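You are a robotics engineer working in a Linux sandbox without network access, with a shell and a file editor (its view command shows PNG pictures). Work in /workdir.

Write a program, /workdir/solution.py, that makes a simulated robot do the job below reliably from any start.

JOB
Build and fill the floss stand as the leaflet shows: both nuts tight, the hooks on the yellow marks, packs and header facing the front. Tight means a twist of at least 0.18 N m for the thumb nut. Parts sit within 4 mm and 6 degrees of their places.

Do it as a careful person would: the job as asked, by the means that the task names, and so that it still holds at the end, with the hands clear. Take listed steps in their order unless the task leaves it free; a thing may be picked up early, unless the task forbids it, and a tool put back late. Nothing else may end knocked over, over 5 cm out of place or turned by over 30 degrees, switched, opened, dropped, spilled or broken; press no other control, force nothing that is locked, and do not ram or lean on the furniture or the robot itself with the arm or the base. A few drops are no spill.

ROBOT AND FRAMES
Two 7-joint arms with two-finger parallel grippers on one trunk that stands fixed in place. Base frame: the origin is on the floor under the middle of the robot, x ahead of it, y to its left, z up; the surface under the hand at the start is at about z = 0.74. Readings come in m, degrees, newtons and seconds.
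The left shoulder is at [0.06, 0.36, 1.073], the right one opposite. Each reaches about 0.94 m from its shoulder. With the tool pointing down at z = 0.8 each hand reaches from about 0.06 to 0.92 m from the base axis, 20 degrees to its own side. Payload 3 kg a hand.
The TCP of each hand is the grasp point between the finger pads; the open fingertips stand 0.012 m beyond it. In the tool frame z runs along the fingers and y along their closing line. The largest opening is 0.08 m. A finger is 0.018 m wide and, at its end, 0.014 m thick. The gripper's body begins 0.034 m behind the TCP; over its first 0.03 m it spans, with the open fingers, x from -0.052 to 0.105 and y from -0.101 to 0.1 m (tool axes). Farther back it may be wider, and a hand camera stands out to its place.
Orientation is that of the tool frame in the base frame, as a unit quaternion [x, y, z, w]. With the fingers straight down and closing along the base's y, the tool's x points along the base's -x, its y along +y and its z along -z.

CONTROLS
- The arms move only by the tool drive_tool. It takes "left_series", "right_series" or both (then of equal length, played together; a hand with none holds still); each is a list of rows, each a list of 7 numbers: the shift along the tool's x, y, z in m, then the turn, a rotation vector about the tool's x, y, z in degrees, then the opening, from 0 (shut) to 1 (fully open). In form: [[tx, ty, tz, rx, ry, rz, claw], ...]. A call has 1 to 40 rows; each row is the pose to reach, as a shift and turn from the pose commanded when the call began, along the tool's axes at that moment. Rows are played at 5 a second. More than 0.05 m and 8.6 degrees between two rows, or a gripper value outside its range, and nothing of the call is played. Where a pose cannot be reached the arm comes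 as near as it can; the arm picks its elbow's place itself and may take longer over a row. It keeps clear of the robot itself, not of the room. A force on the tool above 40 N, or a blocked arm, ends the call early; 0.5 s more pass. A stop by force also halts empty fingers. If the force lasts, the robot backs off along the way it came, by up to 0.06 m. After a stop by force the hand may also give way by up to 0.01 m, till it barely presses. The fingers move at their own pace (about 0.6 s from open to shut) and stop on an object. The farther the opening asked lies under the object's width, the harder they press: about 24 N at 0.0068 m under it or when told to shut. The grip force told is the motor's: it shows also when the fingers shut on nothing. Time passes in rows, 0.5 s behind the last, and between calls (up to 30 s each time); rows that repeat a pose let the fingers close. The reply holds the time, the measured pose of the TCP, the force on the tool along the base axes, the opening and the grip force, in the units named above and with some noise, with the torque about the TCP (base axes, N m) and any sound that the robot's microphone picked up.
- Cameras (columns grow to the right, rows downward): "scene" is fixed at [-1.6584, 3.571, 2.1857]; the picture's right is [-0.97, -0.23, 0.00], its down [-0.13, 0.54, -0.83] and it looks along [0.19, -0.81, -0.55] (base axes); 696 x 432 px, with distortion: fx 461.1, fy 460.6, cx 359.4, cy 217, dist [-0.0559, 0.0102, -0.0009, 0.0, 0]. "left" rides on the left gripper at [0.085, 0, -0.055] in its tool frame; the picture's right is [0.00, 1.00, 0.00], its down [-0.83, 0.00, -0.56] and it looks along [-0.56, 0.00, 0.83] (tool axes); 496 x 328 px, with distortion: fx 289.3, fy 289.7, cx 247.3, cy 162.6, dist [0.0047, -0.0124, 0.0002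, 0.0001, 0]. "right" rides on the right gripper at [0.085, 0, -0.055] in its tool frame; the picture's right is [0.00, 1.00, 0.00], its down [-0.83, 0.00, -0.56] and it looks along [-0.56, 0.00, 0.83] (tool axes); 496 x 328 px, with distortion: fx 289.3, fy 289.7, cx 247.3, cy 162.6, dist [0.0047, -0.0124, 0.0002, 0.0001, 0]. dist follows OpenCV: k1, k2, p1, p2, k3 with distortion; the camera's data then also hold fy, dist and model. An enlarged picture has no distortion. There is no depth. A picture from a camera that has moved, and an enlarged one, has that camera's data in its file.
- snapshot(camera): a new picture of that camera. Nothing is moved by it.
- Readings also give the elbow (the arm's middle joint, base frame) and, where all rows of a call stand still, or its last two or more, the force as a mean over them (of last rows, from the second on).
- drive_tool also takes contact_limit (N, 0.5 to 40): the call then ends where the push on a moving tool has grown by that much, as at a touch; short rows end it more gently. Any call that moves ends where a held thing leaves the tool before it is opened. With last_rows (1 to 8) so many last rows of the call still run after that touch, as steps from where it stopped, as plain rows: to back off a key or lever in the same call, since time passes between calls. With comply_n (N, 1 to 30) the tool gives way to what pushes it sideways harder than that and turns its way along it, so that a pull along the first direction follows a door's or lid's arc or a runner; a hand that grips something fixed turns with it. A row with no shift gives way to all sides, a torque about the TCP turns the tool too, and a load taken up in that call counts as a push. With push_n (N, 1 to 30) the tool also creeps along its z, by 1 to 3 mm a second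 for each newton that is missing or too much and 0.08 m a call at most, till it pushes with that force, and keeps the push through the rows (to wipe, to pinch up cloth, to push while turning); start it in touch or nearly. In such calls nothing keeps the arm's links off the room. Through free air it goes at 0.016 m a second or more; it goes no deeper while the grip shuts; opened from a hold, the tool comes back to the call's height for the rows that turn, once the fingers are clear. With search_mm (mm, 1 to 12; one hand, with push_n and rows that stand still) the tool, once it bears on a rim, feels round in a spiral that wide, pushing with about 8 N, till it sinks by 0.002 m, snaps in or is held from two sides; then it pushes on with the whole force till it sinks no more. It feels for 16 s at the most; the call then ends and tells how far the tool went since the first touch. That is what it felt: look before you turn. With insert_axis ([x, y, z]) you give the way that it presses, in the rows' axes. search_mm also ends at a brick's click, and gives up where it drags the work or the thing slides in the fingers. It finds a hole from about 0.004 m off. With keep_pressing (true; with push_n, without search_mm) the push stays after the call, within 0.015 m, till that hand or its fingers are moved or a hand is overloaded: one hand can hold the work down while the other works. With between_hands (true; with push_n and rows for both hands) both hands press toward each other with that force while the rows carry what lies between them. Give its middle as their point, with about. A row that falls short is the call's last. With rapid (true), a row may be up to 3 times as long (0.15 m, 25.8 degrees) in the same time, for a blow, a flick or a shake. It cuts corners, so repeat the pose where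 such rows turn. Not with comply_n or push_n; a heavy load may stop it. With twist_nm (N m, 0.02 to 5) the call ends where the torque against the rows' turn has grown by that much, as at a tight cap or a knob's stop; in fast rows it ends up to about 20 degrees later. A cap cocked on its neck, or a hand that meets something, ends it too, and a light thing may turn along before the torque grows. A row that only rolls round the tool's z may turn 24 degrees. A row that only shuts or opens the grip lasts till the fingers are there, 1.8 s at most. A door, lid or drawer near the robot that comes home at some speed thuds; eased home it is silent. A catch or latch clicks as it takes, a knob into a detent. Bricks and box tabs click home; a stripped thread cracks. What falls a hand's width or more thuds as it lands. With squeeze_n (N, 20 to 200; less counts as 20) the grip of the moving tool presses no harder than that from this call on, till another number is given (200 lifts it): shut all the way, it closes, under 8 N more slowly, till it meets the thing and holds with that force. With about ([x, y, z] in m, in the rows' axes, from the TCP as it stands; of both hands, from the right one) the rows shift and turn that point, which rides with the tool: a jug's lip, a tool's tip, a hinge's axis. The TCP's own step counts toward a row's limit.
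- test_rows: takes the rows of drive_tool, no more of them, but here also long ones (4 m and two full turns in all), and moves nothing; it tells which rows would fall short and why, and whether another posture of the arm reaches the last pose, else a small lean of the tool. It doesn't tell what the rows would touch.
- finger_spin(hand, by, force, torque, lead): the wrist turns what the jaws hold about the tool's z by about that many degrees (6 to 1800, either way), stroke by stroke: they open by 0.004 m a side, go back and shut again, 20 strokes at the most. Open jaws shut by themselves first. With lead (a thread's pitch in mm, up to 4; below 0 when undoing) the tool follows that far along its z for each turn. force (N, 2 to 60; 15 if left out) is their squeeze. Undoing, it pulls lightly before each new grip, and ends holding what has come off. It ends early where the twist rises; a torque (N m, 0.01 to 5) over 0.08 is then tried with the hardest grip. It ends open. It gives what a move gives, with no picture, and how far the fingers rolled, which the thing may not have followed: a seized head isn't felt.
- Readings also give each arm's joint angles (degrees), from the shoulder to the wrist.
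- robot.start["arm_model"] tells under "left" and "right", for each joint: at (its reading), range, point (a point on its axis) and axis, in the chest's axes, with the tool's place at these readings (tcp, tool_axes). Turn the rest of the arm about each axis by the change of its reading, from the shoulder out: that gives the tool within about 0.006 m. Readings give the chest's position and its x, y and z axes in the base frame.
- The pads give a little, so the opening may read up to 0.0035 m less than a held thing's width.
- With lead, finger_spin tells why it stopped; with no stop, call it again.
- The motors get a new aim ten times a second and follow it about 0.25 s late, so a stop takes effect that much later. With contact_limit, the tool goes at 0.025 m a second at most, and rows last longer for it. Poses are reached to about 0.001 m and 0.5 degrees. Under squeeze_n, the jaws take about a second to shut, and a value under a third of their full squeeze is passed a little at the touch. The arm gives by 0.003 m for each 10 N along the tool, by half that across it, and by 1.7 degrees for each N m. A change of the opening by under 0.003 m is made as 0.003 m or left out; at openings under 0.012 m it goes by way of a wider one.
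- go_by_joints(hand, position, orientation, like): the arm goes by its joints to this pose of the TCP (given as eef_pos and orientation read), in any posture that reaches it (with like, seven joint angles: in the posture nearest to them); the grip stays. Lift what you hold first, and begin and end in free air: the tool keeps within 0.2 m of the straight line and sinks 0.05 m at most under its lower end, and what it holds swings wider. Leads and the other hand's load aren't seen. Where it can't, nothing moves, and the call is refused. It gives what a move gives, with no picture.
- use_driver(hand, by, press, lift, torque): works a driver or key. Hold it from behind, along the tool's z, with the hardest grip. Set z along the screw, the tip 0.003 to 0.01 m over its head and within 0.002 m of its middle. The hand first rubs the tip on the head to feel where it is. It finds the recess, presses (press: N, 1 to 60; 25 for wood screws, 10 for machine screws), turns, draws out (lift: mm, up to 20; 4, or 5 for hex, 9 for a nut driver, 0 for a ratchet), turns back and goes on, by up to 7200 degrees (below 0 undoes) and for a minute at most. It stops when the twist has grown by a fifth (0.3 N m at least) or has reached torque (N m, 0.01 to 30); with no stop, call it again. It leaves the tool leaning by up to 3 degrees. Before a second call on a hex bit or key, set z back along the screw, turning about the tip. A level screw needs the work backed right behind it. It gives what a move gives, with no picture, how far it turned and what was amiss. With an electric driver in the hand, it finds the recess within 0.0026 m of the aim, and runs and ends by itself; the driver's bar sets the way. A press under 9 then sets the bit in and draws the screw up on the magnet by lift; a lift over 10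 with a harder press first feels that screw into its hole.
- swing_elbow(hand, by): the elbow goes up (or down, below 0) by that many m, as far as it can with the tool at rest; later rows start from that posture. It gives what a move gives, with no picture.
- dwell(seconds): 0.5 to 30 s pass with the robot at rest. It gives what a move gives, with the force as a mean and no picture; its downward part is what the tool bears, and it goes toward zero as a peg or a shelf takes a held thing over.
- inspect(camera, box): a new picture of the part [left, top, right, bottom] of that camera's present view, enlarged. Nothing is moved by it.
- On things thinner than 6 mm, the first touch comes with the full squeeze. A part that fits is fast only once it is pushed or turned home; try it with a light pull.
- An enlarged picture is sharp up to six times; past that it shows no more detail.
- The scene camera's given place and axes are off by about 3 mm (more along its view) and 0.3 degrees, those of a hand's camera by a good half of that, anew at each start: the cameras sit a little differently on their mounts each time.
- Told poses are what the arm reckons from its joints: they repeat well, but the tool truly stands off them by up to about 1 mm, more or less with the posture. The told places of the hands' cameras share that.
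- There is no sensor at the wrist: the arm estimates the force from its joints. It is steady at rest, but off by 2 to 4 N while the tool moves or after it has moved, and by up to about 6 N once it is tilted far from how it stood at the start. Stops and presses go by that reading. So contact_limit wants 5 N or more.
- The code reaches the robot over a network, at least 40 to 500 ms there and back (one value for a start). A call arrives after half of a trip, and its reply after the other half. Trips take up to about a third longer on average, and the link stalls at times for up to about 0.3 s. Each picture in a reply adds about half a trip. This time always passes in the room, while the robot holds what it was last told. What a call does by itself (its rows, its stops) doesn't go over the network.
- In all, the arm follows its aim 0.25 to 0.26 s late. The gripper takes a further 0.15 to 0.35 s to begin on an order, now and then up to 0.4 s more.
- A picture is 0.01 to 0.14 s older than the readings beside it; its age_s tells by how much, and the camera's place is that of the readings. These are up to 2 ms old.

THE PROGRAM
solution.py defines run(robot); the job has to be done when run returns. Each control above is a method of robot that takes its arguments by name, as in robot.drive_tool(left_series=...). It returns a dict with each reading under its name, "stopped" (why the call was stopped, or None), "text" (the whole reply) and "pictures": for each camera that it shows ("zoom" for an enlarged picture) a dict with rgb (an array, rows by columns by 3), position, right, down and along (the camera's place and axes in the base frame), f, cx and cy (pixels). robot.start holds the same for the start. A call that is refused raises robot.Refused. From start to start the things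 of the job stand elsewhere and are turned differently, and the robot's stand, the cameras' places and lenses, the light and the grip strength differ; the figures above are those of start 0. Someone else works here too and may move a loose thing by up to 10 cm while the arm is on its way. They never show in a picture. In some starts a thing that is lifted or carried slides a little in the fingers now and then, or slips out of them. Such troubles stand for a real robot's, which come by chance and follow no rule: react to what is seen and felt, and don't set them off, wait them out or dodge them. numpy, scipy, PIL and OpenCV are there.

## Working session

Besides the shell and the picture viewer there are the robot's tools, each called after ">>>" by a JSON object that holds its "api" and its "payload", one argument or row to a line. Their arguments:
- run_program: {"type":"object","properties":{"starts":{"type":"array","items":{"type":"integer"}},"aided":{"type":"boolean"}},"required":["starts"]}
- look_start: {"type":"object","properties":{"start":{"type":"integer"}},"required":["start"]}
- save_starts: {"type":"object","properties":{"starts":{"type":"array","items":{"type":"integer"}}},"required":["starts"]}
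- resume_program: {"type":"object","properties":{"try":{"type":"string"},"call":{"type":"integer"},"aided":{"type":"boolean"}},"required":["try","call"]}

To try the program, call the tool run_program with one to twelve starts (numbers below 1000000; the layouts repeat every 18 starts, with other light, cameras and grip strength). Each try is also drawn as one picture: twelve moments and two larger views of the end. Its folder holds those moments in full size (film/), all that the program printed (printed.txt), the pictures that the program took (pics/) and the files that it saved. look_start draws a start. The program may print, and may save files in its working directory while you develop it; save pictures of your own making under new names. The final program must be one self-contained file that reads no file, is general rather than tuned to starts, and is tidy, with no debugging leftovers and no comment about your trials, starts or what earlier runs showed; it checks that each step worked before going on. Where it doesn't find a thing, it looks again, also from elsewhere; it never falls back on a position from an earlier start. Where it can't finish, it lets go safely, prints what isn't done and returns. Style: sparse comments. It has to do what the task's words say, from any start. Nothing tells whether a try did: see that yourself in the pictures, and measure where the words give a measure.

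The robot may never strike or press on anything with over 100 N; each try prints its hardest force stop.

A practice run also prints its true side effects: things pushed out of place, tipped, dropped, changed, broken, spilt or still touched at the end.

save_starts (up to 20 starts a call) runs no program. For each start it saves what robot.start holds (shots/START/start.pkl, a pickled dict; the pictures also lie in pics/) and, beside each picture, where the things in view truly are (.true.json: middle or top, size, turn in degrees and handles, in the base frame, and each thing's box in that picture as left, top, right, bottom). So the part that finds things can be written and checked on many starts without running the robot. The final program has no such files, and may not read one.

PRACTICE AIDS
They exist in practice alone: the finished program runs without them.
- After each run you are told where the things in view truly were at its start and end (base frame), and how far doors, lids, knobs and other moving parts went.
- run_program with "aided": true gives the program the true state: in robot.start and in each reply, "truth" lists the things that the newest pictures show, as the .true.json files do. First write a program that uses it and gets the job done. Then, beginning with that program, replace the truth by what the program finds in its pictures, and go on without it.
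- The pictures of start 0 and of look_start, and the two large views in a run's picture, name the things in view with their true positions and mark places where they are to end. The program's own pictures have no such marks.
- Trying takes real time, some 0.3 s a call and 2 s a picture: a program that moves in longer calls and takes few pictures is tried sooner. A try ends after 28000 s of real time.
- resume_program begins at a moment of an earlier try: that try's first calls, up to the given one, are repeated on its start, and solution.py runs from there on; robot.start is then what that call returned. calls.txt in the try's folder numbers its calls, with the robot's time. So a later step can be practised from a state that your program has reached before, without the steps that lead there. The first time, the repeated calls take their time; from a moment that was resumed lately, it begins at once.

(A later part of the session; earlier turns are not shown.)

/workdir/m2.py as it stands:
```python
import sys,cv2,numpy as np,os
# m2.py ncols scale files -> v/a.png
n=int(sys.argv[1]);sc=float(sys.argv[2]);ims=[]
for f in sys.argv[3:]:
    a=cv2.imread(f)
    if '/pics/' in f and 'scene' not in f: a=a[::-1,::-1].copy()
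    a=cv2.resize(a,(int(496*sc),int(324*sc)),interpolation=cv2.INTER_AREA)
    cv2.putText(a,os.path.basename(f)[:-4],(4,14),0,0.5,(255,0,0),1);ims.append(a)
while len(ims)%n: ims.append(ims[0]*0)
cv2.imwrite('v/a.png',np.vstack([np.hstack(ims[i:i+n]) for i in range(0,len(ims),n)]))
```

```bash
cd /workdir && D=$(ls -d runs/* | tail -1); echo $D; cat $D/log.txt | grep -v -e 'fit[1-9] ' | tail -n +9| cut -c1-420
```

```text
runs/014_start1
{'stopped': None, 'text': 'right hand would fall short: row 1 (row 1: the arm is stretched; short by 0.187 m and 0.0 degrees; no clear posture reaches the last pose from here)', 'right hand would fall short': 'row 1 (row 1: the arm is stretched; short by 0.187 m and 0.0 degrees; no clear posture reaches the last pose from here)', 'truth': [{'name': 'stand post', 'centre': [0.765, 0.125, 0.834], 'size': [0.015, 0.015,
{'stopped': None, 'text': 'every row is in reach', 'every row is in reach': '', 'truth': [{'name': 'stand post', 'centre': [0.765, 0.125, 0.834], 'size': [0.015, 0.015, 0.171], 'yaw': 180.0, 'tilt': 0, 'foot_top_z': [0.748, 0.919]}, {'name': 'stand post', 'centre': [0.765, -0.125, 0.834], 'size': [0.015, 0.015, 0.171], 'yaw': -180.0, 'tilt': 0, 'foot_top_z': [0.748, 0.919]}, {'name': 'cross bar', 'centre': [0.582, -0
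#15 t=148 drive r n=1  p=[ 520.8 -400.4 1077.7] F=[-1.2 -1.3  0. ] w=45.0 
#16 t=152 drive r n=14  p=[ 583.9 -100.9  955. ] F=[-0.3 -1.3 -0.5] w=45.0 
   fit11 BAR q=0.93 d=[ 1.19  0.58 -0.  ] r=[-0.  -0.  -0.1] at=[582.78 -51.56 740.  ]
#18 t=154 drive r n=4  p=[583.2 -58.5 807.6] F=[-1.3 -1.1  1.4] w=45.0 
   fit12 BAR q=0.77 d=[-0.02 -0.63 -0.  ] r=[-0.   -0.    0.05] at=[582.76 -52.2  740.  ]
#20 t=155 drive r n=2  p=[583.2 -55.2 783.2] F=[-0.4 -0.5  0.7] w=45.0 
#21 t=157 drive r n=2 {'contact_limit': 10} p=[582.8 -52.  757.5] F=[-0.4 -0.5  2.1] w=45.0 
#22 t=159 drive r n=1  p=[582.6 -52.1 757.2] F=[-0.3 -0.5  1.8] w=15.5 
#23 t=160 drive r n=5  p=[582.7 -52.4 803. ] F=[-0.8 -0.3 -0.6] w=15.5 
#24 t=165 drive r n=11  p=[764.   -3.2 946.6] F=[-0.5 -1.5  0.2] w=15.5 
#25 t=168 drive l n=11  p=[ 633.9  223.3 1044.9] F=[ 0.9 -2.   0.5] w=80.0 
   fit13 POST q=0.89 d=[1.31 1.   1.21] r=[-0.01  0.    0.  ] at=[ 764.65 -126.61  749.21]
   fit14 POST q=0.93 d=[1.96 1.45 0.38] r=[-0.01  0.01 -0.  ] at=[765.24 123.84 748.38]
#28 t=171 drive l n=7  p=[ 511.7   65.6 1045.3] F=[ 2.   0.6 -0.7] w=80.0 
   fit15 POST q=0.96 d=[1.06 1.95 1.21] r=[-0.01  0.    0.01] at=[ 764.41 -125.64  749.21]
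   fit16 POST q=0.90 d=[1.17 1.74 0.77] r=[ 0.    0.   -0.01] at=[764.48 124.18 748.77]
   fit17 BAR q=0.65 d=[-1.48 -1.13 -0.13] r=[-0.21  0.01 -0.02] at=[762.47  -4.37 928.47]
#31 t=173 drive r n=1  p=[764.9  -1.5 940.2] F=[-0.5 -0.9 -0.3] w=15.5 
#32 t=174 drive r n=1  p=[765.   -1.5 941. ] F=[-0.6 -1.1 -0.9] w=15.5 
#33 t=176 drive l n=7  p=[ 633.2  220.8 1042.8] F=[ 0.9 -1.6  1.4] w=80.0 
   fit18 POST q=0.91 d=[1.88 1.36 1.04] r=[-0.01  0.01  0.  ] at=[ 765.21 -126.25  749.04]
   fit19 POST q=0.96 d=[2.1  1.66 0.17] r=[-0.01  0.01 -0.  ] at=[765.39 124.06 748.17]
#36 t=179 drive l n=7  p=[ 511.4   65.7 1045.8] F=[1.  0.8 0.5] w=80.0 
   fit20 POST q=0.94 d=[0.94 2.12 1.22] r=[ 0.   -0.01  0.01] at=[ 764.31 -125.46  749.22]
   fit21 POST q=0.90 d=[1.62 1.4  0.76] r=[ 0.01  0.   -0.01] at=[764.93 123.83 748.76]
   fit22 BAR q=0.84 d=[-0.14  0.3   1.12] r=[0.15 0.08 0.32] at=[763.3   -2.32 923.99]
#39 t=181 drive r n=1  p=[764.9  -1.  940.4] F=[-0.8 -0.3  1.6] w=15.5 
#40 t=182 drive r n=1  p=[764.9  -2.  940. ] F=[-1.   0.   1.2] w=15.5 
#41 t=185 drive r n=10 {'contact_limit': 10} p=[765.   -1.6 905.3] F=[-0.6 -0.9  5.3] w=15.5 
seated [ 0.    0.17  0.29  0.05  0.11 -0.04]
#42 t=186 drive r n=1  p=[764.9  -1.5 903.1] F=[-1.2 -0.7  1.6] w=40.3 
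#43 t=187 drive r n=3  p=[764.9 -10.6 962.6] F=[ 0.  -0.7  0.4] w=40.3 
   fit23 BAR q=0.94 d=[2.01 1.05 2.25] r=[-0.09  0.08 -0.18] at=[765.25  -1.26 888.33]
#45 t=190 drive l n=9  p=[ 521.5  400.3 1080.1] F=[ 0.2 -0.9  1.7] w=80.0 
#46 t=194 drive r n=13  p=[ 520.2 -398.9 1080.4] F=[-1.4 -1.  -0.8] w=40.3 
#47 t=196 drive r n=1  p=[ 519.4 -400.7 1079.3] F=[-0.9 -0.1 -0.3] w=40.3 
#48 t=197 drive l n=1  p=[ 521.6  400.2 1079.7] F=[1.4 0.3 1.8] w=54.9 
#49 t=203 drive l n=24  p=[865.5 299.2 827.2] F=[ 0.9  0.8 -0.1] w=54.9 
#50 t=204 drive l n=1  p=[878.5 295.6 815.4] F=[ 2.1  0.5 -0.5] w=54.9 
   fit24 NUT q=1.00 d=[ 1.8   2.35 -0.  ] r=[-0.   -0.   -4.32] at=[938.16 315.79 740.  ]
#52 t=206 drive l n=3  p=[911.6 308.1 784.2] F=[1.8 0.5 1.4] w=54.9 
   fit25 NUT q=0.97 d=[0.07 0.09 0.  ] r=[-0.   -0.   -0.13] at=[938.24 315.88 740.  ]
#54 t=208 drive l n=2 {'contact_limit': 10} p=[914.1 308.2 781.7] F=[1.4 0.6 0.9] w=54.9 STOP stopped in row 1 (left hand): the force on the tool changed by as much as was asked; the commanded pose now lies on the row's line, as far along as the tool got
      stopped in row 1 (left hand): the force on the tool changed by as much as was asked; the commanded pose now lies on the row's line, as far along as the tool got
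#55 t=209 drive l n=4  p=[937.7 314.  779.4] F=[ 7.   0.2 30.5] w=54.9 
#56 t=210 drive l n=2  p=[938.9 314.  777.3] F=[1.4 1.  0.1] w=54.9 STOP stopped in row 2 (left hand): the force on the tool passed its limit at 55 N (the readings are from after the stop); the commanded pose is now the measured one
      stops so far: 1, the hardest at 55 N | stopped in row 2 (left hand): the force on the tool passed its limit at 55 N (the readings are from after the stop); the commanded pose is now the measured one
#57 t=211 drive l n=2  p=[940.1 311.1 776.7] F=[0.2 0.  0.4] w=54.9 STOP stopped in row 2 (left hand): the arm was blocked (forearm on something outside); the commanded pose is now the measured one
      the left forearm leant on something, up to 44 N | hardest press of base, trunk or arm so far: 43 N | stops so far: 2, the hardest at 55 N | stopped in row 2 (left hand): the arm was blocked (forearm on something outside); the commanded pose is now the measured one
#58 t=212 drive l n=2  p=[941.7 311.3 777.3] F=[-0.5  0.3 -0.1] w=54.9 STOP stopped in row 2 (left hand): the arm was blocked (forearm on something outside); the commanded pose is now the measured one
      the left forearm leant on something, up to 45 N | hardest press of base, trunk or arm so far: 44 N | stops so far: 3, the hardest at 55 N | stopped in row 2 (left hand): the arm was blocked (forearm on something outside); the commanded pose is now the measured one
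#59 t=214 drive l n=1  p=[941.8 311.4 777.1] F=[0.  1.  0.5] w=0.0 
      the left forearm leant on something, up to 8 N | hardest press of base, trunk or arm so far: 44 N | stops so far: 3, the hardest at 55 N
#60 t=215 drive l n=3  p=[941.3 311.5 806.6] F=[ 0.4  1.2 -1.3] w=0.0 
      hardest press of base, trunk or arm so far: 44 N | stops so far: 3, the hardest at 55 N
#61 t=225 drive l n=24  p=[572.2 198.7 812.6] F=[1.8 0.3 1.1] w=0.0 
      hardest press of base, trunk or arm so far: 44 N | stops so far: 3, the hardest at 55 N
#62 t=226 drive l n=1  p=[582.3 195.6 792. ] F=[ 1.5 -0.3  0.4] w=0.0 
      hardest press of base, trunk or arm so far: 44 N | stops so far: 3, the hardest at 55 N
#63 t=228 drive l n=5 {'contact_limit': 6} p=[582.3 194.2 776.2] F=[ 1.1  0.5 -0.3] w=0.0 
      hardest press of base, trunk or arm so far: 44 N | stops so far: 3, the hardest at 55 N
#64 t=229 drive l n=1  p=[582.3 194.1 776.3] F=[ 1.   0.2 -0.9] w=54.9 
      hardest press of base, trunk or arm so far: 44 N | stops so far: 3, the hardest at 55 N
#65 t=230 drive l n=2  p=[552.9 193.9 802.8] F=[ 0.2 -0.1  1.4] w=54.9 
      hardest press of base, trunk or arm so far: 44 N | stops so far: 3, the hardest at 55 N
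#66 t=231 drive r n=1  p=[ 519.9 -399.5 1080.6] F=[-1.3 -1.   0.3] w=40.3 
      hardest press of base, trunk or arm so far: 44 N | stops so far: 3, the hardest at 55 N
#67 t=232 drive l n=1  p=[553.  193.5 802.8] F=[ 0.  -0.3  1.4] w=54.9 
      hardest press of base, trunk or arm so far: 44 N | stops so far: 3, the hardest at 55 N
#68 t=237 drive l n=24  p=[579.7 200.1 837.2] F=[ 1.9 -0.8  0.5] w=54.9 
      hardest press of base, trunk or arm so far: 44 N | stops so far: 3, the hardest at 55 N
   fit26 NUT q=0.05 d=[-1.3   1.34 -0.  ] r=[0.   0.   1.63] at=[578.7  201.34 740.  ]
#70 t=239 drive l n=3  p=[579.4 200.2 792.1] F=[0.1 0.2 0.9] w=54.9 
      hardest press of base, trunk or arm so far: 44 N | stops so far: 3, the hardest at 55 N
   fit27 NUT q=0.07 d=[-0.84 -0.44 -0.  ] r=[ 0.   -0.   -3.36] at=[577.86 200.9  740.  ]
#72 t=241 drive l n=2 {'contact_limit': 10} p=[577.2 202.2 761.1] F=[-0.8 -0.3  1.5] w=54.9 
      hardest press of base, trunk or arm so far: 44 N | stops so far: 3, the hardest at 55 N
#73 t=242 drive l n=1  p=[578.7 200.1 756.8] F=[1.4 0.1 0.2] w=54.9 
      hardest press of base, trunk or arm so far: 44 N | stops so far: 3, the hardest at 55 N
#74 t=243 drive l n=1  p=[578.3 201.6 756.1] F=[ 1.  -0.3  0.6] w=54.9 
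      hardest press of base, trunk or arm so far: 44 N | stops so far: 3, the hardest at 55 N
#75 t=244 drive l n=1  p=[577.  200.6 757.5] F=[ 0.5 -0.8  0.3] w=54.9 
      hardest press of base, trunk or arm so far: 44 N | stops so far: 3, the hardest at 55 N
#76 t=245 drive l n=1  p=[578.  200.4 757.6] F=[0.  0.2 0.2] w=54.9 
      hardest press of base, trunk or arm so far: 44 N | stops so far: 3, the hardest at 55 N
#77 t=246 drive l n=1  p=[577.9 200.4 757.6] F=[0.  0.2 0.2] w=0.0 
      hardest press of base, trunk or arm so far: 44 N | stops so far: 3, the hardest at 55 N
#78 t=247 drive l n=3  p=[578.  201.2 787.7] F=[ 0.4 -0.9  1.8] w=0.0 
      hardest press of base, trunk or arm so far: 44 N | stops so far: 3, the hardest at 55 N
#79 t=252 drive l n=13  p=[763.5 121.9 944. ] F=[ 0.4 -1.8  0.5] w=0.0 
      hardest press of base, trunk or arm so far: 44 N | stops so far: 3, the hardest at 55 N
grip [   0.25    0.42   17.6     4.96 -179.73   -0.24]
   fit28 NUT q=0.36 d=[-1.89  2.53 -0.83] r=[ 0.19  0.35 17.01] at=[761.66 124.9  925.57]
grip [   3.6    -0.09   18.42  -21.63 -178.17   -0.51]
#81 t=256 drive r n=14  p=[ 743.9  -99.7 1035. ] F=[-1.5 -1.2  2.4] w=40.3 
      hardest press of base, trunk or arm so far: 44 N | stops so far: 3, the hardest at 55 N
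   fit29 POST q=0.91 d=[ 2.05  0.17 -1.22] r=[-0. -0. -0.] at=[765.37 122.59 746.78]
#83 t=260 drive r n=9  p=[ 526.6   11.5 1043.7] F=[-0.9  0.5 -1.3] w=40.3 
      hardest press of base, trunk or arm so far: 44 N | stops so far: 3, the hardest at 55 N
   fit30 POST q=0.96 d=[0.66 1.03 0.57] r=[-0. -0. -0.] at=[763.97 123.44 748.57]
   fit31 NUT q=0.22 d=[-1.8   2.47 -6.2 ] r=[-0.1  -0.24  0.14] at=[759.93 127.33 919.36]
#85 t=262 drive l n=3  p=[765.3 116.1 946.8] F=[0.7 0.5 1.3] w=0.0 
      hardest press of base, trunk or arm so far: 44 N | stops so far: 3, the hardest at 55 N
#86 t=262 drive l n=1  p=[765.2 116.4 946.7] F=[0.9 0.1 1.4] w=0.0 
      hardest press of base, trunk or arm so far: 44 N | stops so far: 3, the hardest at 55 N
#87 t=263 drive l n=1  p=[764.8 116.5 946.5] F=[ 1.5 -0.9  1.3] w=0.0 
      hardest press of base, trunk or arm so far: 44 N | stops so far: 3, the hardest at 55 N
#88 t=264 drive l n=1  p=[764.7 116.4 946.1] F=[ 1.4 -0.8  0.9] w=0.0 
      hardest press of base, trunk or arm so far: 44 N | stops so far: 3, the hardest at 55 N
grip [   6.6    -0.37   24.61  -21.89 -178.37   -0.31]
#89 t=265 drive l n=4 {'contact_limit': 6} p=[764.8 115.7 939.5] F=[0.8 0.4 0.7] w=0.0 
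      hardest press of base, trunk or arm so far: 44 N | stops so far: 3, the hardest at 55 N
on stud [ 0.26 -0.45  6.87 -0.06  0.11  0.23]
#91 t=268 finge l n=0 {'hand': 'left', 'by': 360, 'force': 15, 'torque': 0.25, 'lead': 1.0} p=[764.8 115.7 939.6] F=[0.8 0.4 0.6] w=0.0 STOP the jaws are shut, and hold nothing
      hardest press of base, trunk or arm so far: 44 N | stops so far: 3, the hardest at 55 N | fingers rolled: 0.0 | strokes: 0 | stopped: the jaws are shut, and hold nothing
ight_elbow: [0.126, -0.305, 1.3879]
chest position: [-0.0001, 0.0, 1.0731]
chest axes: [[1.0, 0.0, 0.0], [0.0, 1.0, 0.0], [0.0, 0.0, 1.0]]
hardest press of base, trunk or arm so far: 44 N
stops so far: 3, the hardest at 55 N
fingers rolled: 0.0
strokes: 0
stopped: the jaws are shut, and hold nothing dict_keys(['stopped', 'text', 'time_s', 'left_eef_pos', 'left_orientation', 'left_ft_force', 'left_mean force', 'left_ft_torque', 'left_width', 'left_finger_force', 'left_joint angles', 'left_elbow', 'right_eef_pos', 'right_orientation', 'right_ft_force', 'right_mean force', 'right_ft_torque', 'right_width', 'right_finger_force', 'right_joint angles', 'right_elbow', 'chest
#93 t=270 finge l n=0 {'hand': 'left', 'by': 1800, 'force': 15, 'torque': 0.25, 'lead': 1.0} p=[764.8 115.7 939.6] F=[0.8 0.4 0.7] w=0.0 STOP the jaws are shut, and hold nothing
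      hardest press of base, trunk or arm so far: 44 N | stops so far: 3, the hardest at 55 N | fingers rolled: 0.0 | strokes: 0 | stopped: the jaws are shut, and hold nothing
ight_elbow: [0.126, -0.305, 1.3879]
chest position: [-0.0001, 0.0, 1.0731]
chest axes: [[1.0, 0.0, 0.0], [0.0, 1.0, 0.0], [0.0, 0.0, 1.0]]
hardest press of base, trunk or arm so far: 44 N
stops so far: 3, the hardest at 55 N
fingers rolled: 0.0
strokes: 0
stopped: the jaws are shut, and hold nothing dict_keys(['stopped', 'text', 'time_s', 'left_eef_pos', 'left_orientation', 'left_ft_force', 'left_mean force', 'left_ft_torque', 'left_width', 'left_finger_force', 'left_joint angles', 'left_elbow', 'right_eef_pos', 'right_orientation', 'right_ft_force', 'right_mean force', 'right_ft_torque', 'right_width', 'right_finger_force', 'right_joint angles', 'right_elbow', 'chest
#95 t=272 finge l n=0 {'hand': 'left', 'by': 1800, 'force': 15, 'torque': 0.25, 'lead': 1.0} p=[764.8 115.7 939.6] F=[0.9 0.4 0.6] w=0.0 STOP the jaws are shut, and hold nothing
      hardest press of base, trunk or arm so far: 44 N | stops so far: 3, the hardest at 55 N | fingers rolled: 0.0 | strokes: 0 | stopped: the jaws are shut, and hold nothing
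ight_elbow: [0.126, -0.305, 1.3879]
chest position: [-0.0001, 0.0, 1.0731]
chest axes: [[1.0, 0.0, 0.0], [0.0, 1.0, 0.0], [0.0, 0.0, 1.0]]
hardest press of base, trunk or arm so far: 44 N
stops so far: 3, the hardest at 55 N
fingers rolled: 0.0
strokes: 0
stopped: the jaws are shut, and hold nothing dict_keys(['stopped', 'text', 'time_s', 'left_eef_pos', 'left_orientation', 'left_ft_force', 'left_mean force', 'left_ft_torque', 'left_width', 'left_finger_force', 'left_joint angles', 'left_elbow', 'right_eef_pos', 'right_orientation', 'right_ft_force', 'right_mean force', 'right_ft_torque', 'right_width', 'right_finger_force', 'right_joint angles', 'right_elbow', 'chest
#97 t=275 finge l n=0 {'hand': 'left', 'by': 1800, 'force': 15, 'torque': 0.25, 'lead': 1.0} p=[764.8 115.7 939.6] F=[0.8 0.3 0.7] w=0.0 STOP the jaws are shut, and hold nothing
      hardest press of base, trunk or arm so far: 44 N | stops so far: 3, the hardest at 55 N | fingers rolled: 0.0 | strokes: 0 | stopped: the jaws are shut, and hold nothing
ight_elbow: [0.126, -0.305, 1.3879]
chest position: [-0.0001, 0.0, 1.0731]
chest axes: [[1.0, 0.0, 0.0], [0.0, 1.0, 0.0], [0.0, 0.0, 1.0]]
hardest press of base, trunk or arm so far: 44 N
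stops so far: 3, the hardest at 55 N
fingers rolled: 0.0
strokes: 0
stopped: the jaws are shut, and hold nothing dict_keys(['stopped', 'text', 'time_s', 'left_eef_pos', 'left_orientation', 'left_ft_force', 'left_mean force', 'left_ft_torque', 'left_width', 'left_finger_force', 'left_joint angles', 'left_elbow', 'right_eef_pos', 'right_orientation', 'right_ft_force', 'right_mean force', 'right_ft_torque', 'right_width', 'right_finger_force', 'right_joint angles', 'right_elbow', 'chest
#99 t=277 finge l n=0 {'hand': 'left', 'by': 1800, 'force': 15, 'torque': 0.25, 'lead': 1.0} p=[764.8 115.7 939.6] F=[0.8 0.4 0.7] w=0.0 STOP the jaws are shut, and hold nothing
      hardest press of base, trunk or arm so far: 44 N | stops so far: 3, the hardest at 55 N | fingers rolled: 0.0 | strokes: 0 | stopped: the jaws are shut, and hold nothing
ight_elbow: [0.126, -0.305, 1.3879]
chest position: [-0.0001, 0.0, 1.0731]
chest axes: [[1.0, 0.0, 0.0], [0.0, 1.0, 0.0], [0.0, 0.0, 1.0]]
hardest press of base, trunk or arm so far: 44 N
stops so far: 3, the hardest at 55 N
fingers rolled: 0.0
strokes: 0
stopped: the jaws are shut, and hold nothing dict_keys(['stopped', 'text', 'time_s', 'left_eef_pos', 'left_orientation', 'left_ft_force', 'left_mean force', 'left_ft_torque', 'left_width', 'left_finger_force', 'left_joint angles', 'left_elbow', 'right_eef_pos', 'right_orientation', 'right_ft_force', 'right_mean force', 'right_ft_torque', 'right_width', 'right_finger_force', 'right_joint angles', 'right_elbow', 'chest
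#101 t=278 drive l n=2  p=[764.5 116.2 978.5] F=[-0.4 -0.6  0.5] w=48.4 
      hardest press of base, trunk or arm so far: 44 N | stops so far: 3, the hardest at 55 N
#102 t=281 drive r n=11  p=[ 518.3 -399.5 1079.3] F=[-0.7  0.6  0.1] w=40.3 
      hardest press of base, trunk or arm so far: 44 N | stops so far: 3, the hardest at 55 N
#103 t=282 drive r n=1  p=[ 520.  -399.9 1080.2] F=[-1.  -0.8 -0.7] w=40.3 
      hardest press of base, trunk or arm so far: 44 N | stops so far: 3, the hardest at 55 N
#104 t=283 drive l n=1  p=[764.7 116.2 978.6] F=[0.7 0.7 2.4] w=55.5 
      hardest press of base, trunk or arm so far: 44 N | stops so far: 3, the hardest at 55 N
#105 t=288 drive l n=14  p=[820.9 407.4 838.1] F=[-0.4  0.1  0.6] w=55.5 
      hardest press of base, trunk or arm so far: 44 N | stops so far: 3, the hardest at 55 N
   fit32 NUT q=0.93 d=[ 2.48  2.53 -0.  ] r=[-0.    0.   -0.84] at=[823.61 409.62 740.  ]
#107 t=290 drive l n=3  p=[823.5 409.5 791.4] F=[0.6 0.1 0.9] w=55.5 
      hardest press of base, trunk or arm so far: 44 N | stops so far: 3, the hardest at 55 N
   fit33 NUT q=0.86 d=[-0.17 -0.01  0.  ] r=[-0.   -0.    0.23] at=[823.44 409.62 740.  ]
#109 t=292 drive l n=2 {'contact_limit': 10} p=[823.4 408.7 761.7] F=[ 0.7 -1.   2.5] w=55.5 
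      hardest press of base, trunk or arm so far: 44 N | stops so far: 3, the hardest at 55 N
#110 t=293 drive l n=1  p=[823.7 409.9 756.9] F=[ 0.7 -0.5  1.5] w=55.5 
      hardest press of base, trunk or arm so far: 44 N | stops so far: 3, the hardest at 55 N
#111 t=294 drive l n=1  p=[823.7 409.9 757. ] F=[ 0.1 -0.9  2.1] w=55.5 
      hardest press of base, trunk or arm so far: 44 N | stops so far: 3, the hardest at 55 N
#112 t=295 drive l n=1  p=[823.6 410.2 756.7] F=[-0.8 -0.8  1.3] w=55.5 
      hardest press of base, trunk or arm so far: 44 N | stops so far: 3, the hardest at 55 N
#113 t=296 drive l n=1  p=[823.6 409.6 756.7] F=[-0.5 -1.4  1.6] w=55.5 
      hardest press of base, trunk or arm so far: 44 N | stops so far: 3, the hardest at 55 N
#114 t=297 drive l n=1  p=[823.4 408.7 756.6] F=[-0.3 -1.3  0.9] w=27.0 
      hardest press of base, trunk or arm so far: 44 N | stops so far: 3, the hardest at 55 N
#115 t=298 drive l n=3  p=[823.3 409.  787.1] F=[ 1.  -0.2  0.4] w=27.0 
      hardest press of base, trunk or arm so far: 44 N | stops so far: 3, the hardest at 55 N
#116 t=307 drive l n=21  p=[579.3 160.2 771.2] F=[0.  1.5 1.2] w=27.0 
      hardest press of base, trunk or arm so far: 44 N | stops so far: 3, the hardest at 55 N
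#117 t=309 drive l n=5 {'contact_limit': 6} p=[579.9 158.4 756.7] F=[ 1.5 -0.9  1.9] w=27.0 STOP stopped in row 5 (left hand): the force on the tool changed by as much as was asked; the commanded pose now lies on the row's line, as far along as the tool got
      hardest press of base, trunk or arm so far: 44 N | stops so far: 3, the hardest at 55 N | stopped in row 5 (left hand): the force on the tool changed by as much as was asked; the commanded pose now lies on the row's line, as far along as the tool got
#118 t=310 drive l n=1  p=[579.9 158.4 756.7] F=[ 1.5 -1.   1.6] w=54.9 
      hardest press of base, trunk or arm so far: 44 N | stops so far: 3, the hardest at 55 N
#119 t=311 drive l n=2  p=[579.5 158.9 795.6] F=[1.4 0.8 0.5] w=54.9 
      hardest press of base, trunk or arm so far: 44 N | stops so far: 3, the hardest at 55 N
#120 t=314 drive l n=10  p=[ 519.8  399.2 1080.7] F=[0.1 0.  0.5] w=54.9 
      hardest press of base, trunk or arm so far: 44 N | stops so far: 3, the hardest at 55 N
#121 t=315 drive r n=1  p=[ 520.2 -400.  1080.2] F=[-0.4 -1.1 -0.3] w=55.5 
      hardest press of base, trunk or arm so far: 44 N | stops so far: 3, the hardest at 55 N
#122 t=320 drive r n=16  p=[580.2 160.6 837.8] F=[-0.3 -1.   0.4] w=55.5 
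      hardest press of base, trunk or arm so far: 44 N | stops so far: 3, the hardest at 55 N
   fit34 NUT q=0.91 d=[-0.48 -2.58 -0.  ] r=[ 0.    0.   -0.28] at=[579.52 157.42 740.  ]
#124 t=322 drive r n=3  p=[579.8 157.  792.5] F=[ 0.2 -1.3  0.6] w=55.5 
      hardest press of base, trunk or arm so far: 44 N | stops so far: 3, the hardest at 55 N
   fit35 NUT q=0.94 d=[ 0.26  0.3  -0.  ] r=[-0.   -0.   -0.47] at=[579.78 157.72 740.  ]
#126 t=324 drive r n=2 {'contact_limit': 10} p=[579.7 158.5 760.1] F=[-0.8 -0.8  0.9] w=55.5 
      hardest press of base, trunk or arm so far: 44 N | stops so far: 3, the hardest at 55 N
#127 t=325 drive r n=1  p=[579.9 157.4 757.5] F=[-0.8 -0.8  0.7] w=55.5 
      hardest press of base, trunk or arm so far: 44 N | stops so far: 3, the hardest at 55 N
#128 t=326 drive r n=1  p=[579.7 157.2 756.3] F=[-1.3 -0.5  1.3] w=55.5 
      hardest press of base, trunk or arm so far: 44 N | stops so far: 3, the hardest at 55 N
#129 t=327 drive r n=1  p=[579.9 158.3 757.6] F=[-1.6 -0.6  1.2] w=55.5 
      hardest press of base, trunk or arm so far: 44 N | stops so far: 3, the hardest at 55 N
#130 t=328 drive r n=1  p=[579.9 157.6 756.5] F=[-0.9 -0.5  1.2] w=55.5 
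      hardest press of base, trunk or arm so far: 44 N | stops so far: 3, the hardest at 55 N
#131 t=329 drive r n=1  p=[579.5 157.5 756.2] F=[-0.5 -0.2  0.4] w=26.4 
      hardest press of base, trunk or arm so far: 44 N | stops so far: 3, the hardest at 55 N
#132 t=330 drive r n=3  p=[578.9 157.1 786.3] F=[-0.1 -0.3  0.5] w=26.4 
      hardest press of base, trunk or arm so far: 44 N | stops so far: 3, the hardest at 55 N
#133 t=342 drive r n=23  p=[ 763.  -127.7  944.1] F=[-1.6 -1.1  0.1] w=26.4 
      hardest press of base, trunk or arm so far: 44 N | stops so far: 3, the hardest at 55 N
grip [  -0.4    -0.1    16.2  -104.79  146.05    0.09]
   fit36 NUT q=0.97 d=[ 0.12  0.2  -1.93] r=[-0.12  0.13 -0.19] at=[ 763.34 -127.18  925.97]
grip [  -0.58   -0.1    18.13 -105.13  146.01    0.18]
#135 t=346 drive l n=14  p=[ 745.1   95.2 1032.5] F=[ 0.2 -1.6  1.6] w=54.9 
      hardest press of base, trunk or arm so far: 44 N | stops so far: 3, the hardest at 55 N
   fit37 POST q=0.85 d=[ 1.43 -0.27 -0.  ] r=[-0.  0. -0.] at=[ 764.78 -127.85  748.  ]
#137 t=349 drive l n=9  p=[ 527.9  -17.7 1044.1] F=[-0.2 -1.3  1.4] w=54.9 
      hardest press of base, trunk or arm so far: 44 N | stops so far: 3, the hardest at 55 N
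   fit38 POST q=0.96 d=[1.26 1.99 0.26] r=[-0.01  0.    0.  ] at=[ 764.61 -125.61  748.26]
   fit39 NUT q=0.42 d=[-1.42 -1.71  1.37] r=[-0.22 -0.02  0.12] at=[ 761.93 -128.96  927.34]
#139 t=351 drive r n=1  p=[ 763.9 -126.9  938.7] F=[-0.9 -0.4  1.5] w=26.4 
      hardest press of base, trunk or arm so far: 44 N | stops so far: 3, the hardest at 55 N
#140 t=352 drive r n=1  p=[ 764.9 -125.9  938.1] F=[-0.6  0.2  1.3] w=26.4 
      hardest press of base, trunk or arm so far: 44 N | stops so far: 3, the hardest at 55 N
#141 t=352 drive r n=1  p=[ 764.4 -126.5  938.5] F=[-0.1 -0.2  0.6] w=26.4 
      hardest press of base, trunk or arm so far: 44 N | stops so far: 3, the hardest at 55 N
#142 t=354 drive r n=1  p=[ 764.3 -126.6  939.2] F=[-0.1 -0.5  0.7] w=26.4 
      hardest press of base, trunk or arm so far: 44 N | stops so far: 3, the hardest at 55 N
grip [   1.66    0.23   16.76 -105.02  146.18    0.51]
#143 t=355 drive r n=5 {'contact_limit': 6} p=[ 764.7 -126.1  930.5] F=[-0.8 -0.5 -0.2] w=26.4 
      hardest press of base, trunk or arm so far: 44 N | stops so far: 3, the hardest at 55 N
on stud [ 0.25  0.24  5.74 -0.18 -0.12  0.03]
#145 t=384 finge r n=0 {'hand': 'right', 'by': 360, 'force': 15, 'torque': 0.25, 'lead': 1.0} p=[ 764.9 -126.3  930.1] F=[-0.2 -0.6  0.6] w=41.8 
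      hardest press of base, trunk or arm so far: 44 N | stops so far: 3, the hardest at 55 N | fingers rolled: 360.0 | strokes: 4
.2, 43.5, -4.1, 74.7, 3.5, 61.9, -43.8]
right_elbow: [0.3208, -0.2649, 1.2462]
chest position: [-0.0001, 0.0, 1.0731]
chest axes: [[1.0, 0.0, 0.0], [0.0, 1.0, 0.0], [0.0, 0.0, 1.0]]
hardest press of base, trunk or arm so far: 44 N
stops so far: 3, the hardest at 55 N
fingers rolled: 360.0
strokes: 4 dict_keys(['stopped', 'text', 'time_s', 'left_eef_pos', 'left_orientation', 'left_ft_force', 'left_mean force', 'left_ft_torque', 'left_width', 'left_finger_force', 'left_joint angles', 'left_elbow', 'right_eef_pos', 'right_orientation', 'right_ft_force', 'right_mean force', 'right_ft_torque', 'right_width', 'right_finger_force', 'right_joint angles', 'right_elbow', 'chest position', 'chest axes', 'hardest
#147 t=451 finge r n=0 {'hand': 'right', 'by': 1800, 'force': 15, 'torque': 0.25, 'lead': 1.0} p=[ 765.1 -126.1  928.5] F=[-1.1 -0.1 -0.4] w=41.8 
      hardest press of base, trunk or arm so far: 44 N | stops so far: 3, the hardest at 55 N | fingers rolled: 1060.0 | strokes: 7
, 44.6, -17.5, 75.3, 13.7, 61.6, 112.1]
right_elbow: [0.311, -0.2391, 1.2428]
chest position: [-0.0001, 0.0, 1.0731]
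chest axes: [[1.0, 0.0, 0.0], [0.0, 1.0, 0.0], [0.0, 0.0, 1.0]]
hardest press of base, trunk or arm so far: 44 N
stops so far: 3, the hardest at 55 N
fingers rolled: 1060.0
strokes: 7 dict_keys(['stopped', 'text', 'time_s', 'left_eef_pos', 'left_orientation', 'left_ft_force', 'left_mean force', 'left_ft_torque', 'left_width', 'left_finger_force', 'left_joint angles', 'left_elbow', 'right_eef_pos', 'right_orientation', 'right_ft_force', 'right_mean force', 'right_ft_torque', 'right_width', 'right_finger_force', 'right_joint angles', 'right_elbow', 'chest position', 'chest axes', 'hardest
#149 t=521 finge r n=0 {'hand': 'right', 'by': 1800, 'force': 15, 'torque': 0.25, 'lead': 1.0} p=[ 764.6 -126.5  927. ] F=[-0.4 -0.8  0.3] w=41.8 STOP the twist at the wrist rose to the torque asked for
      hardest press of base, trunk or arm so far: 44 N | stops so far: 3, the hardest at 55 N | fingers rolled: 739.0 | strokes: 7 | stopped: the twist at the wrist rose to the torque asked for
 -0.3101, 1.2421]
chest position: [-0.0001, 0.0, 1.0731]
chest axes: [[1.0, 0.0, 0.0], [0.0, 1.0, 0.0], [0.0, 0.0, 1.0]]
hardest press of base, trunk or arm so far: 44 N
stops so far: 3, the hardest at 55 N
fingers rolled: 739.0
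strokes: 7
stopped: the twist at the wrist rose to the torque asked for dict_keys(['stopped', 'text', 'time_s', 'left_eef_pos', 'left_orientation', 'left_ft_force', 'left_mean force', 'left_ft_torque', 'left_width', 'left_finger_force', 'left_joint angles', 'left_elbow', 'right_eef_pos', 'right_orientation', 'right_ft_force', 'right_mean force', 'right_ft_torque', 'right_width', 'right_finger_force', 'right_joint angles', 'righ
#151 t=538 finge r n=0 {'hand': 'right', 'by': 1800, 'force': 15, 'torque': 0.25, 'lead': 1.0} p=[ 764.3 -126.7  927. ] F=[-0.4 -0.4  0.9] w=41.8 STOP the twist at the wrist rose to the torque asked for
      hardest press of base, trunk or arm so far: 44 N | stops so far: 3, the hardest at 55 N | fingers rolled: 50.0 | strokes: 2 | stopped: the twist at the wrist rose to the torque asked for
28, -0.291, 1.246]
chest position: [-0.0001, 0.0, 1.0731]
chest axes: [[1.0, 0.0, 0.0], [0.0, 1.0, 0.0], [0.0, 0.0, 1.0]]
hardest press of base, trunk or arm so far: 44 N
stops so far: 3, the hardest at 55 N
fingers rolled: 50.0
strokes: 2
stopped: the twist at the wrist rose to the torque asked for dict_keys(['stopped', 'text', 'time_s', 'left_eef_pos', 'left_orientation', 'left_ft_force', 'left_mean force', 'left_ft_torque', 'left_width', 'left_finger_force', 'left_joint angles', 'left_elbow', 'right_eef_pos', 'right_orientation', 'right_ft_force', 'right_mean force', 'right_ft_torque', 'right_width', 'right_finger_force', 'right_joint angles', 'righ
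#153 t=553 finge r n=0 {'hand': 'right', 'by': 1800, 'force': 15, 'torque': 0.25, 'lead': 1.0} p=[ 764.7 -126.3  927. ] F=[-0.8 -0.6  0.5] w=41.8 STOP the twist at the wrist rose to the torque asked for
      hardest press of base, trunk or arm so far: 44 N | stops so far: 3, the hardest at 55 N | fingers rolled: 23.0 | strokes: 2 | stopped: the twist at the wrist rose to the torque asked for
325, -0.28, 1.247]
chest position: [-0.0001, 0.0, 1.0731]
chest axes: [[1.0, 0.0, 0.0], [0.0, 1.0, 0.0], [0.0, 0.0, 1.0]]
hardest press of base, trunk or arm so far: 44 N
stops so far: 3, the hardest at 55 N
fingers rolled: 23.0
strokes: 2
stopped: the twist at the wrist rose to the torque asked for dict_keys(['stopped', 'text', 'time_s', 'left_eef_pos', 'left_orientation', 'left_ft_force', 'left_mean force', 'left_ft_torque', 'left_width', 'left_finger_force', 'left_joint angles', 'left_elbow', 'right_eef_pos', 'right_orientation', 'right_ft_force', 'right_mean force', 'right_ft_torque', 'right_width', 'right_finger_force', 'right_joint angles', 'righ
#155 t=555 drive r n=2  p=[ 764.7 -126.   967. ] F=[-1.  -0.2  0.5] w=48.0 
      hardest press of base, trunk or arm so far: 44 N | stops so far: 3, the hardest at 55 N
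#156 t=559 drive l n=11  p=[ 521.1  399.6 1080.5] F=[-0.5 -1.2  2. ] w=54.9 
      hardest press of base, trunk or arm so far: 44 N | stops so far: 3, the hardest at 55 N
#157 t=562 drive r n=10  p=[ 520.9 -401.2 1080.2] F=[ 0.3 -1.5  0.7] w=48.0 
      hardest press of base, trunk or arm so far: 44 N | stops so far: 3, the hardest at 55 N
cpu 35.521823987
```

```bash
cd /workdir && D=runs/014_start1; python3 m2.py 3 1 $D/fit024_0.jpg $D/fit036_0.jpg $D/fit039_0.jpg $D/fit039_1.jpg $D/nutright0.jpg $D/nutright1.jpg $D/nutright2.jpg $D/nutright3.jpg $D/nutright5.jpg; sed -n '54,60p' $D/calls.txt | cut -c1-200; ls $D/film
```

```text
54 74.7 s inspect
55 76.0 s drive_tool
56 77.6 s drive_tool
57 78.5 s drive_tool
58 79.3 s drive_tool
59 80.3 s drive_tool
60 81.1 s drive_tool
00_121s.png
01_137s.png
02_155s.png
03_174s.png
04_194s.png
05_225s.png
06_268s.png
07_297s.png
08_331s.png
09_384s.png
10_521s.png
11_562s.png
```

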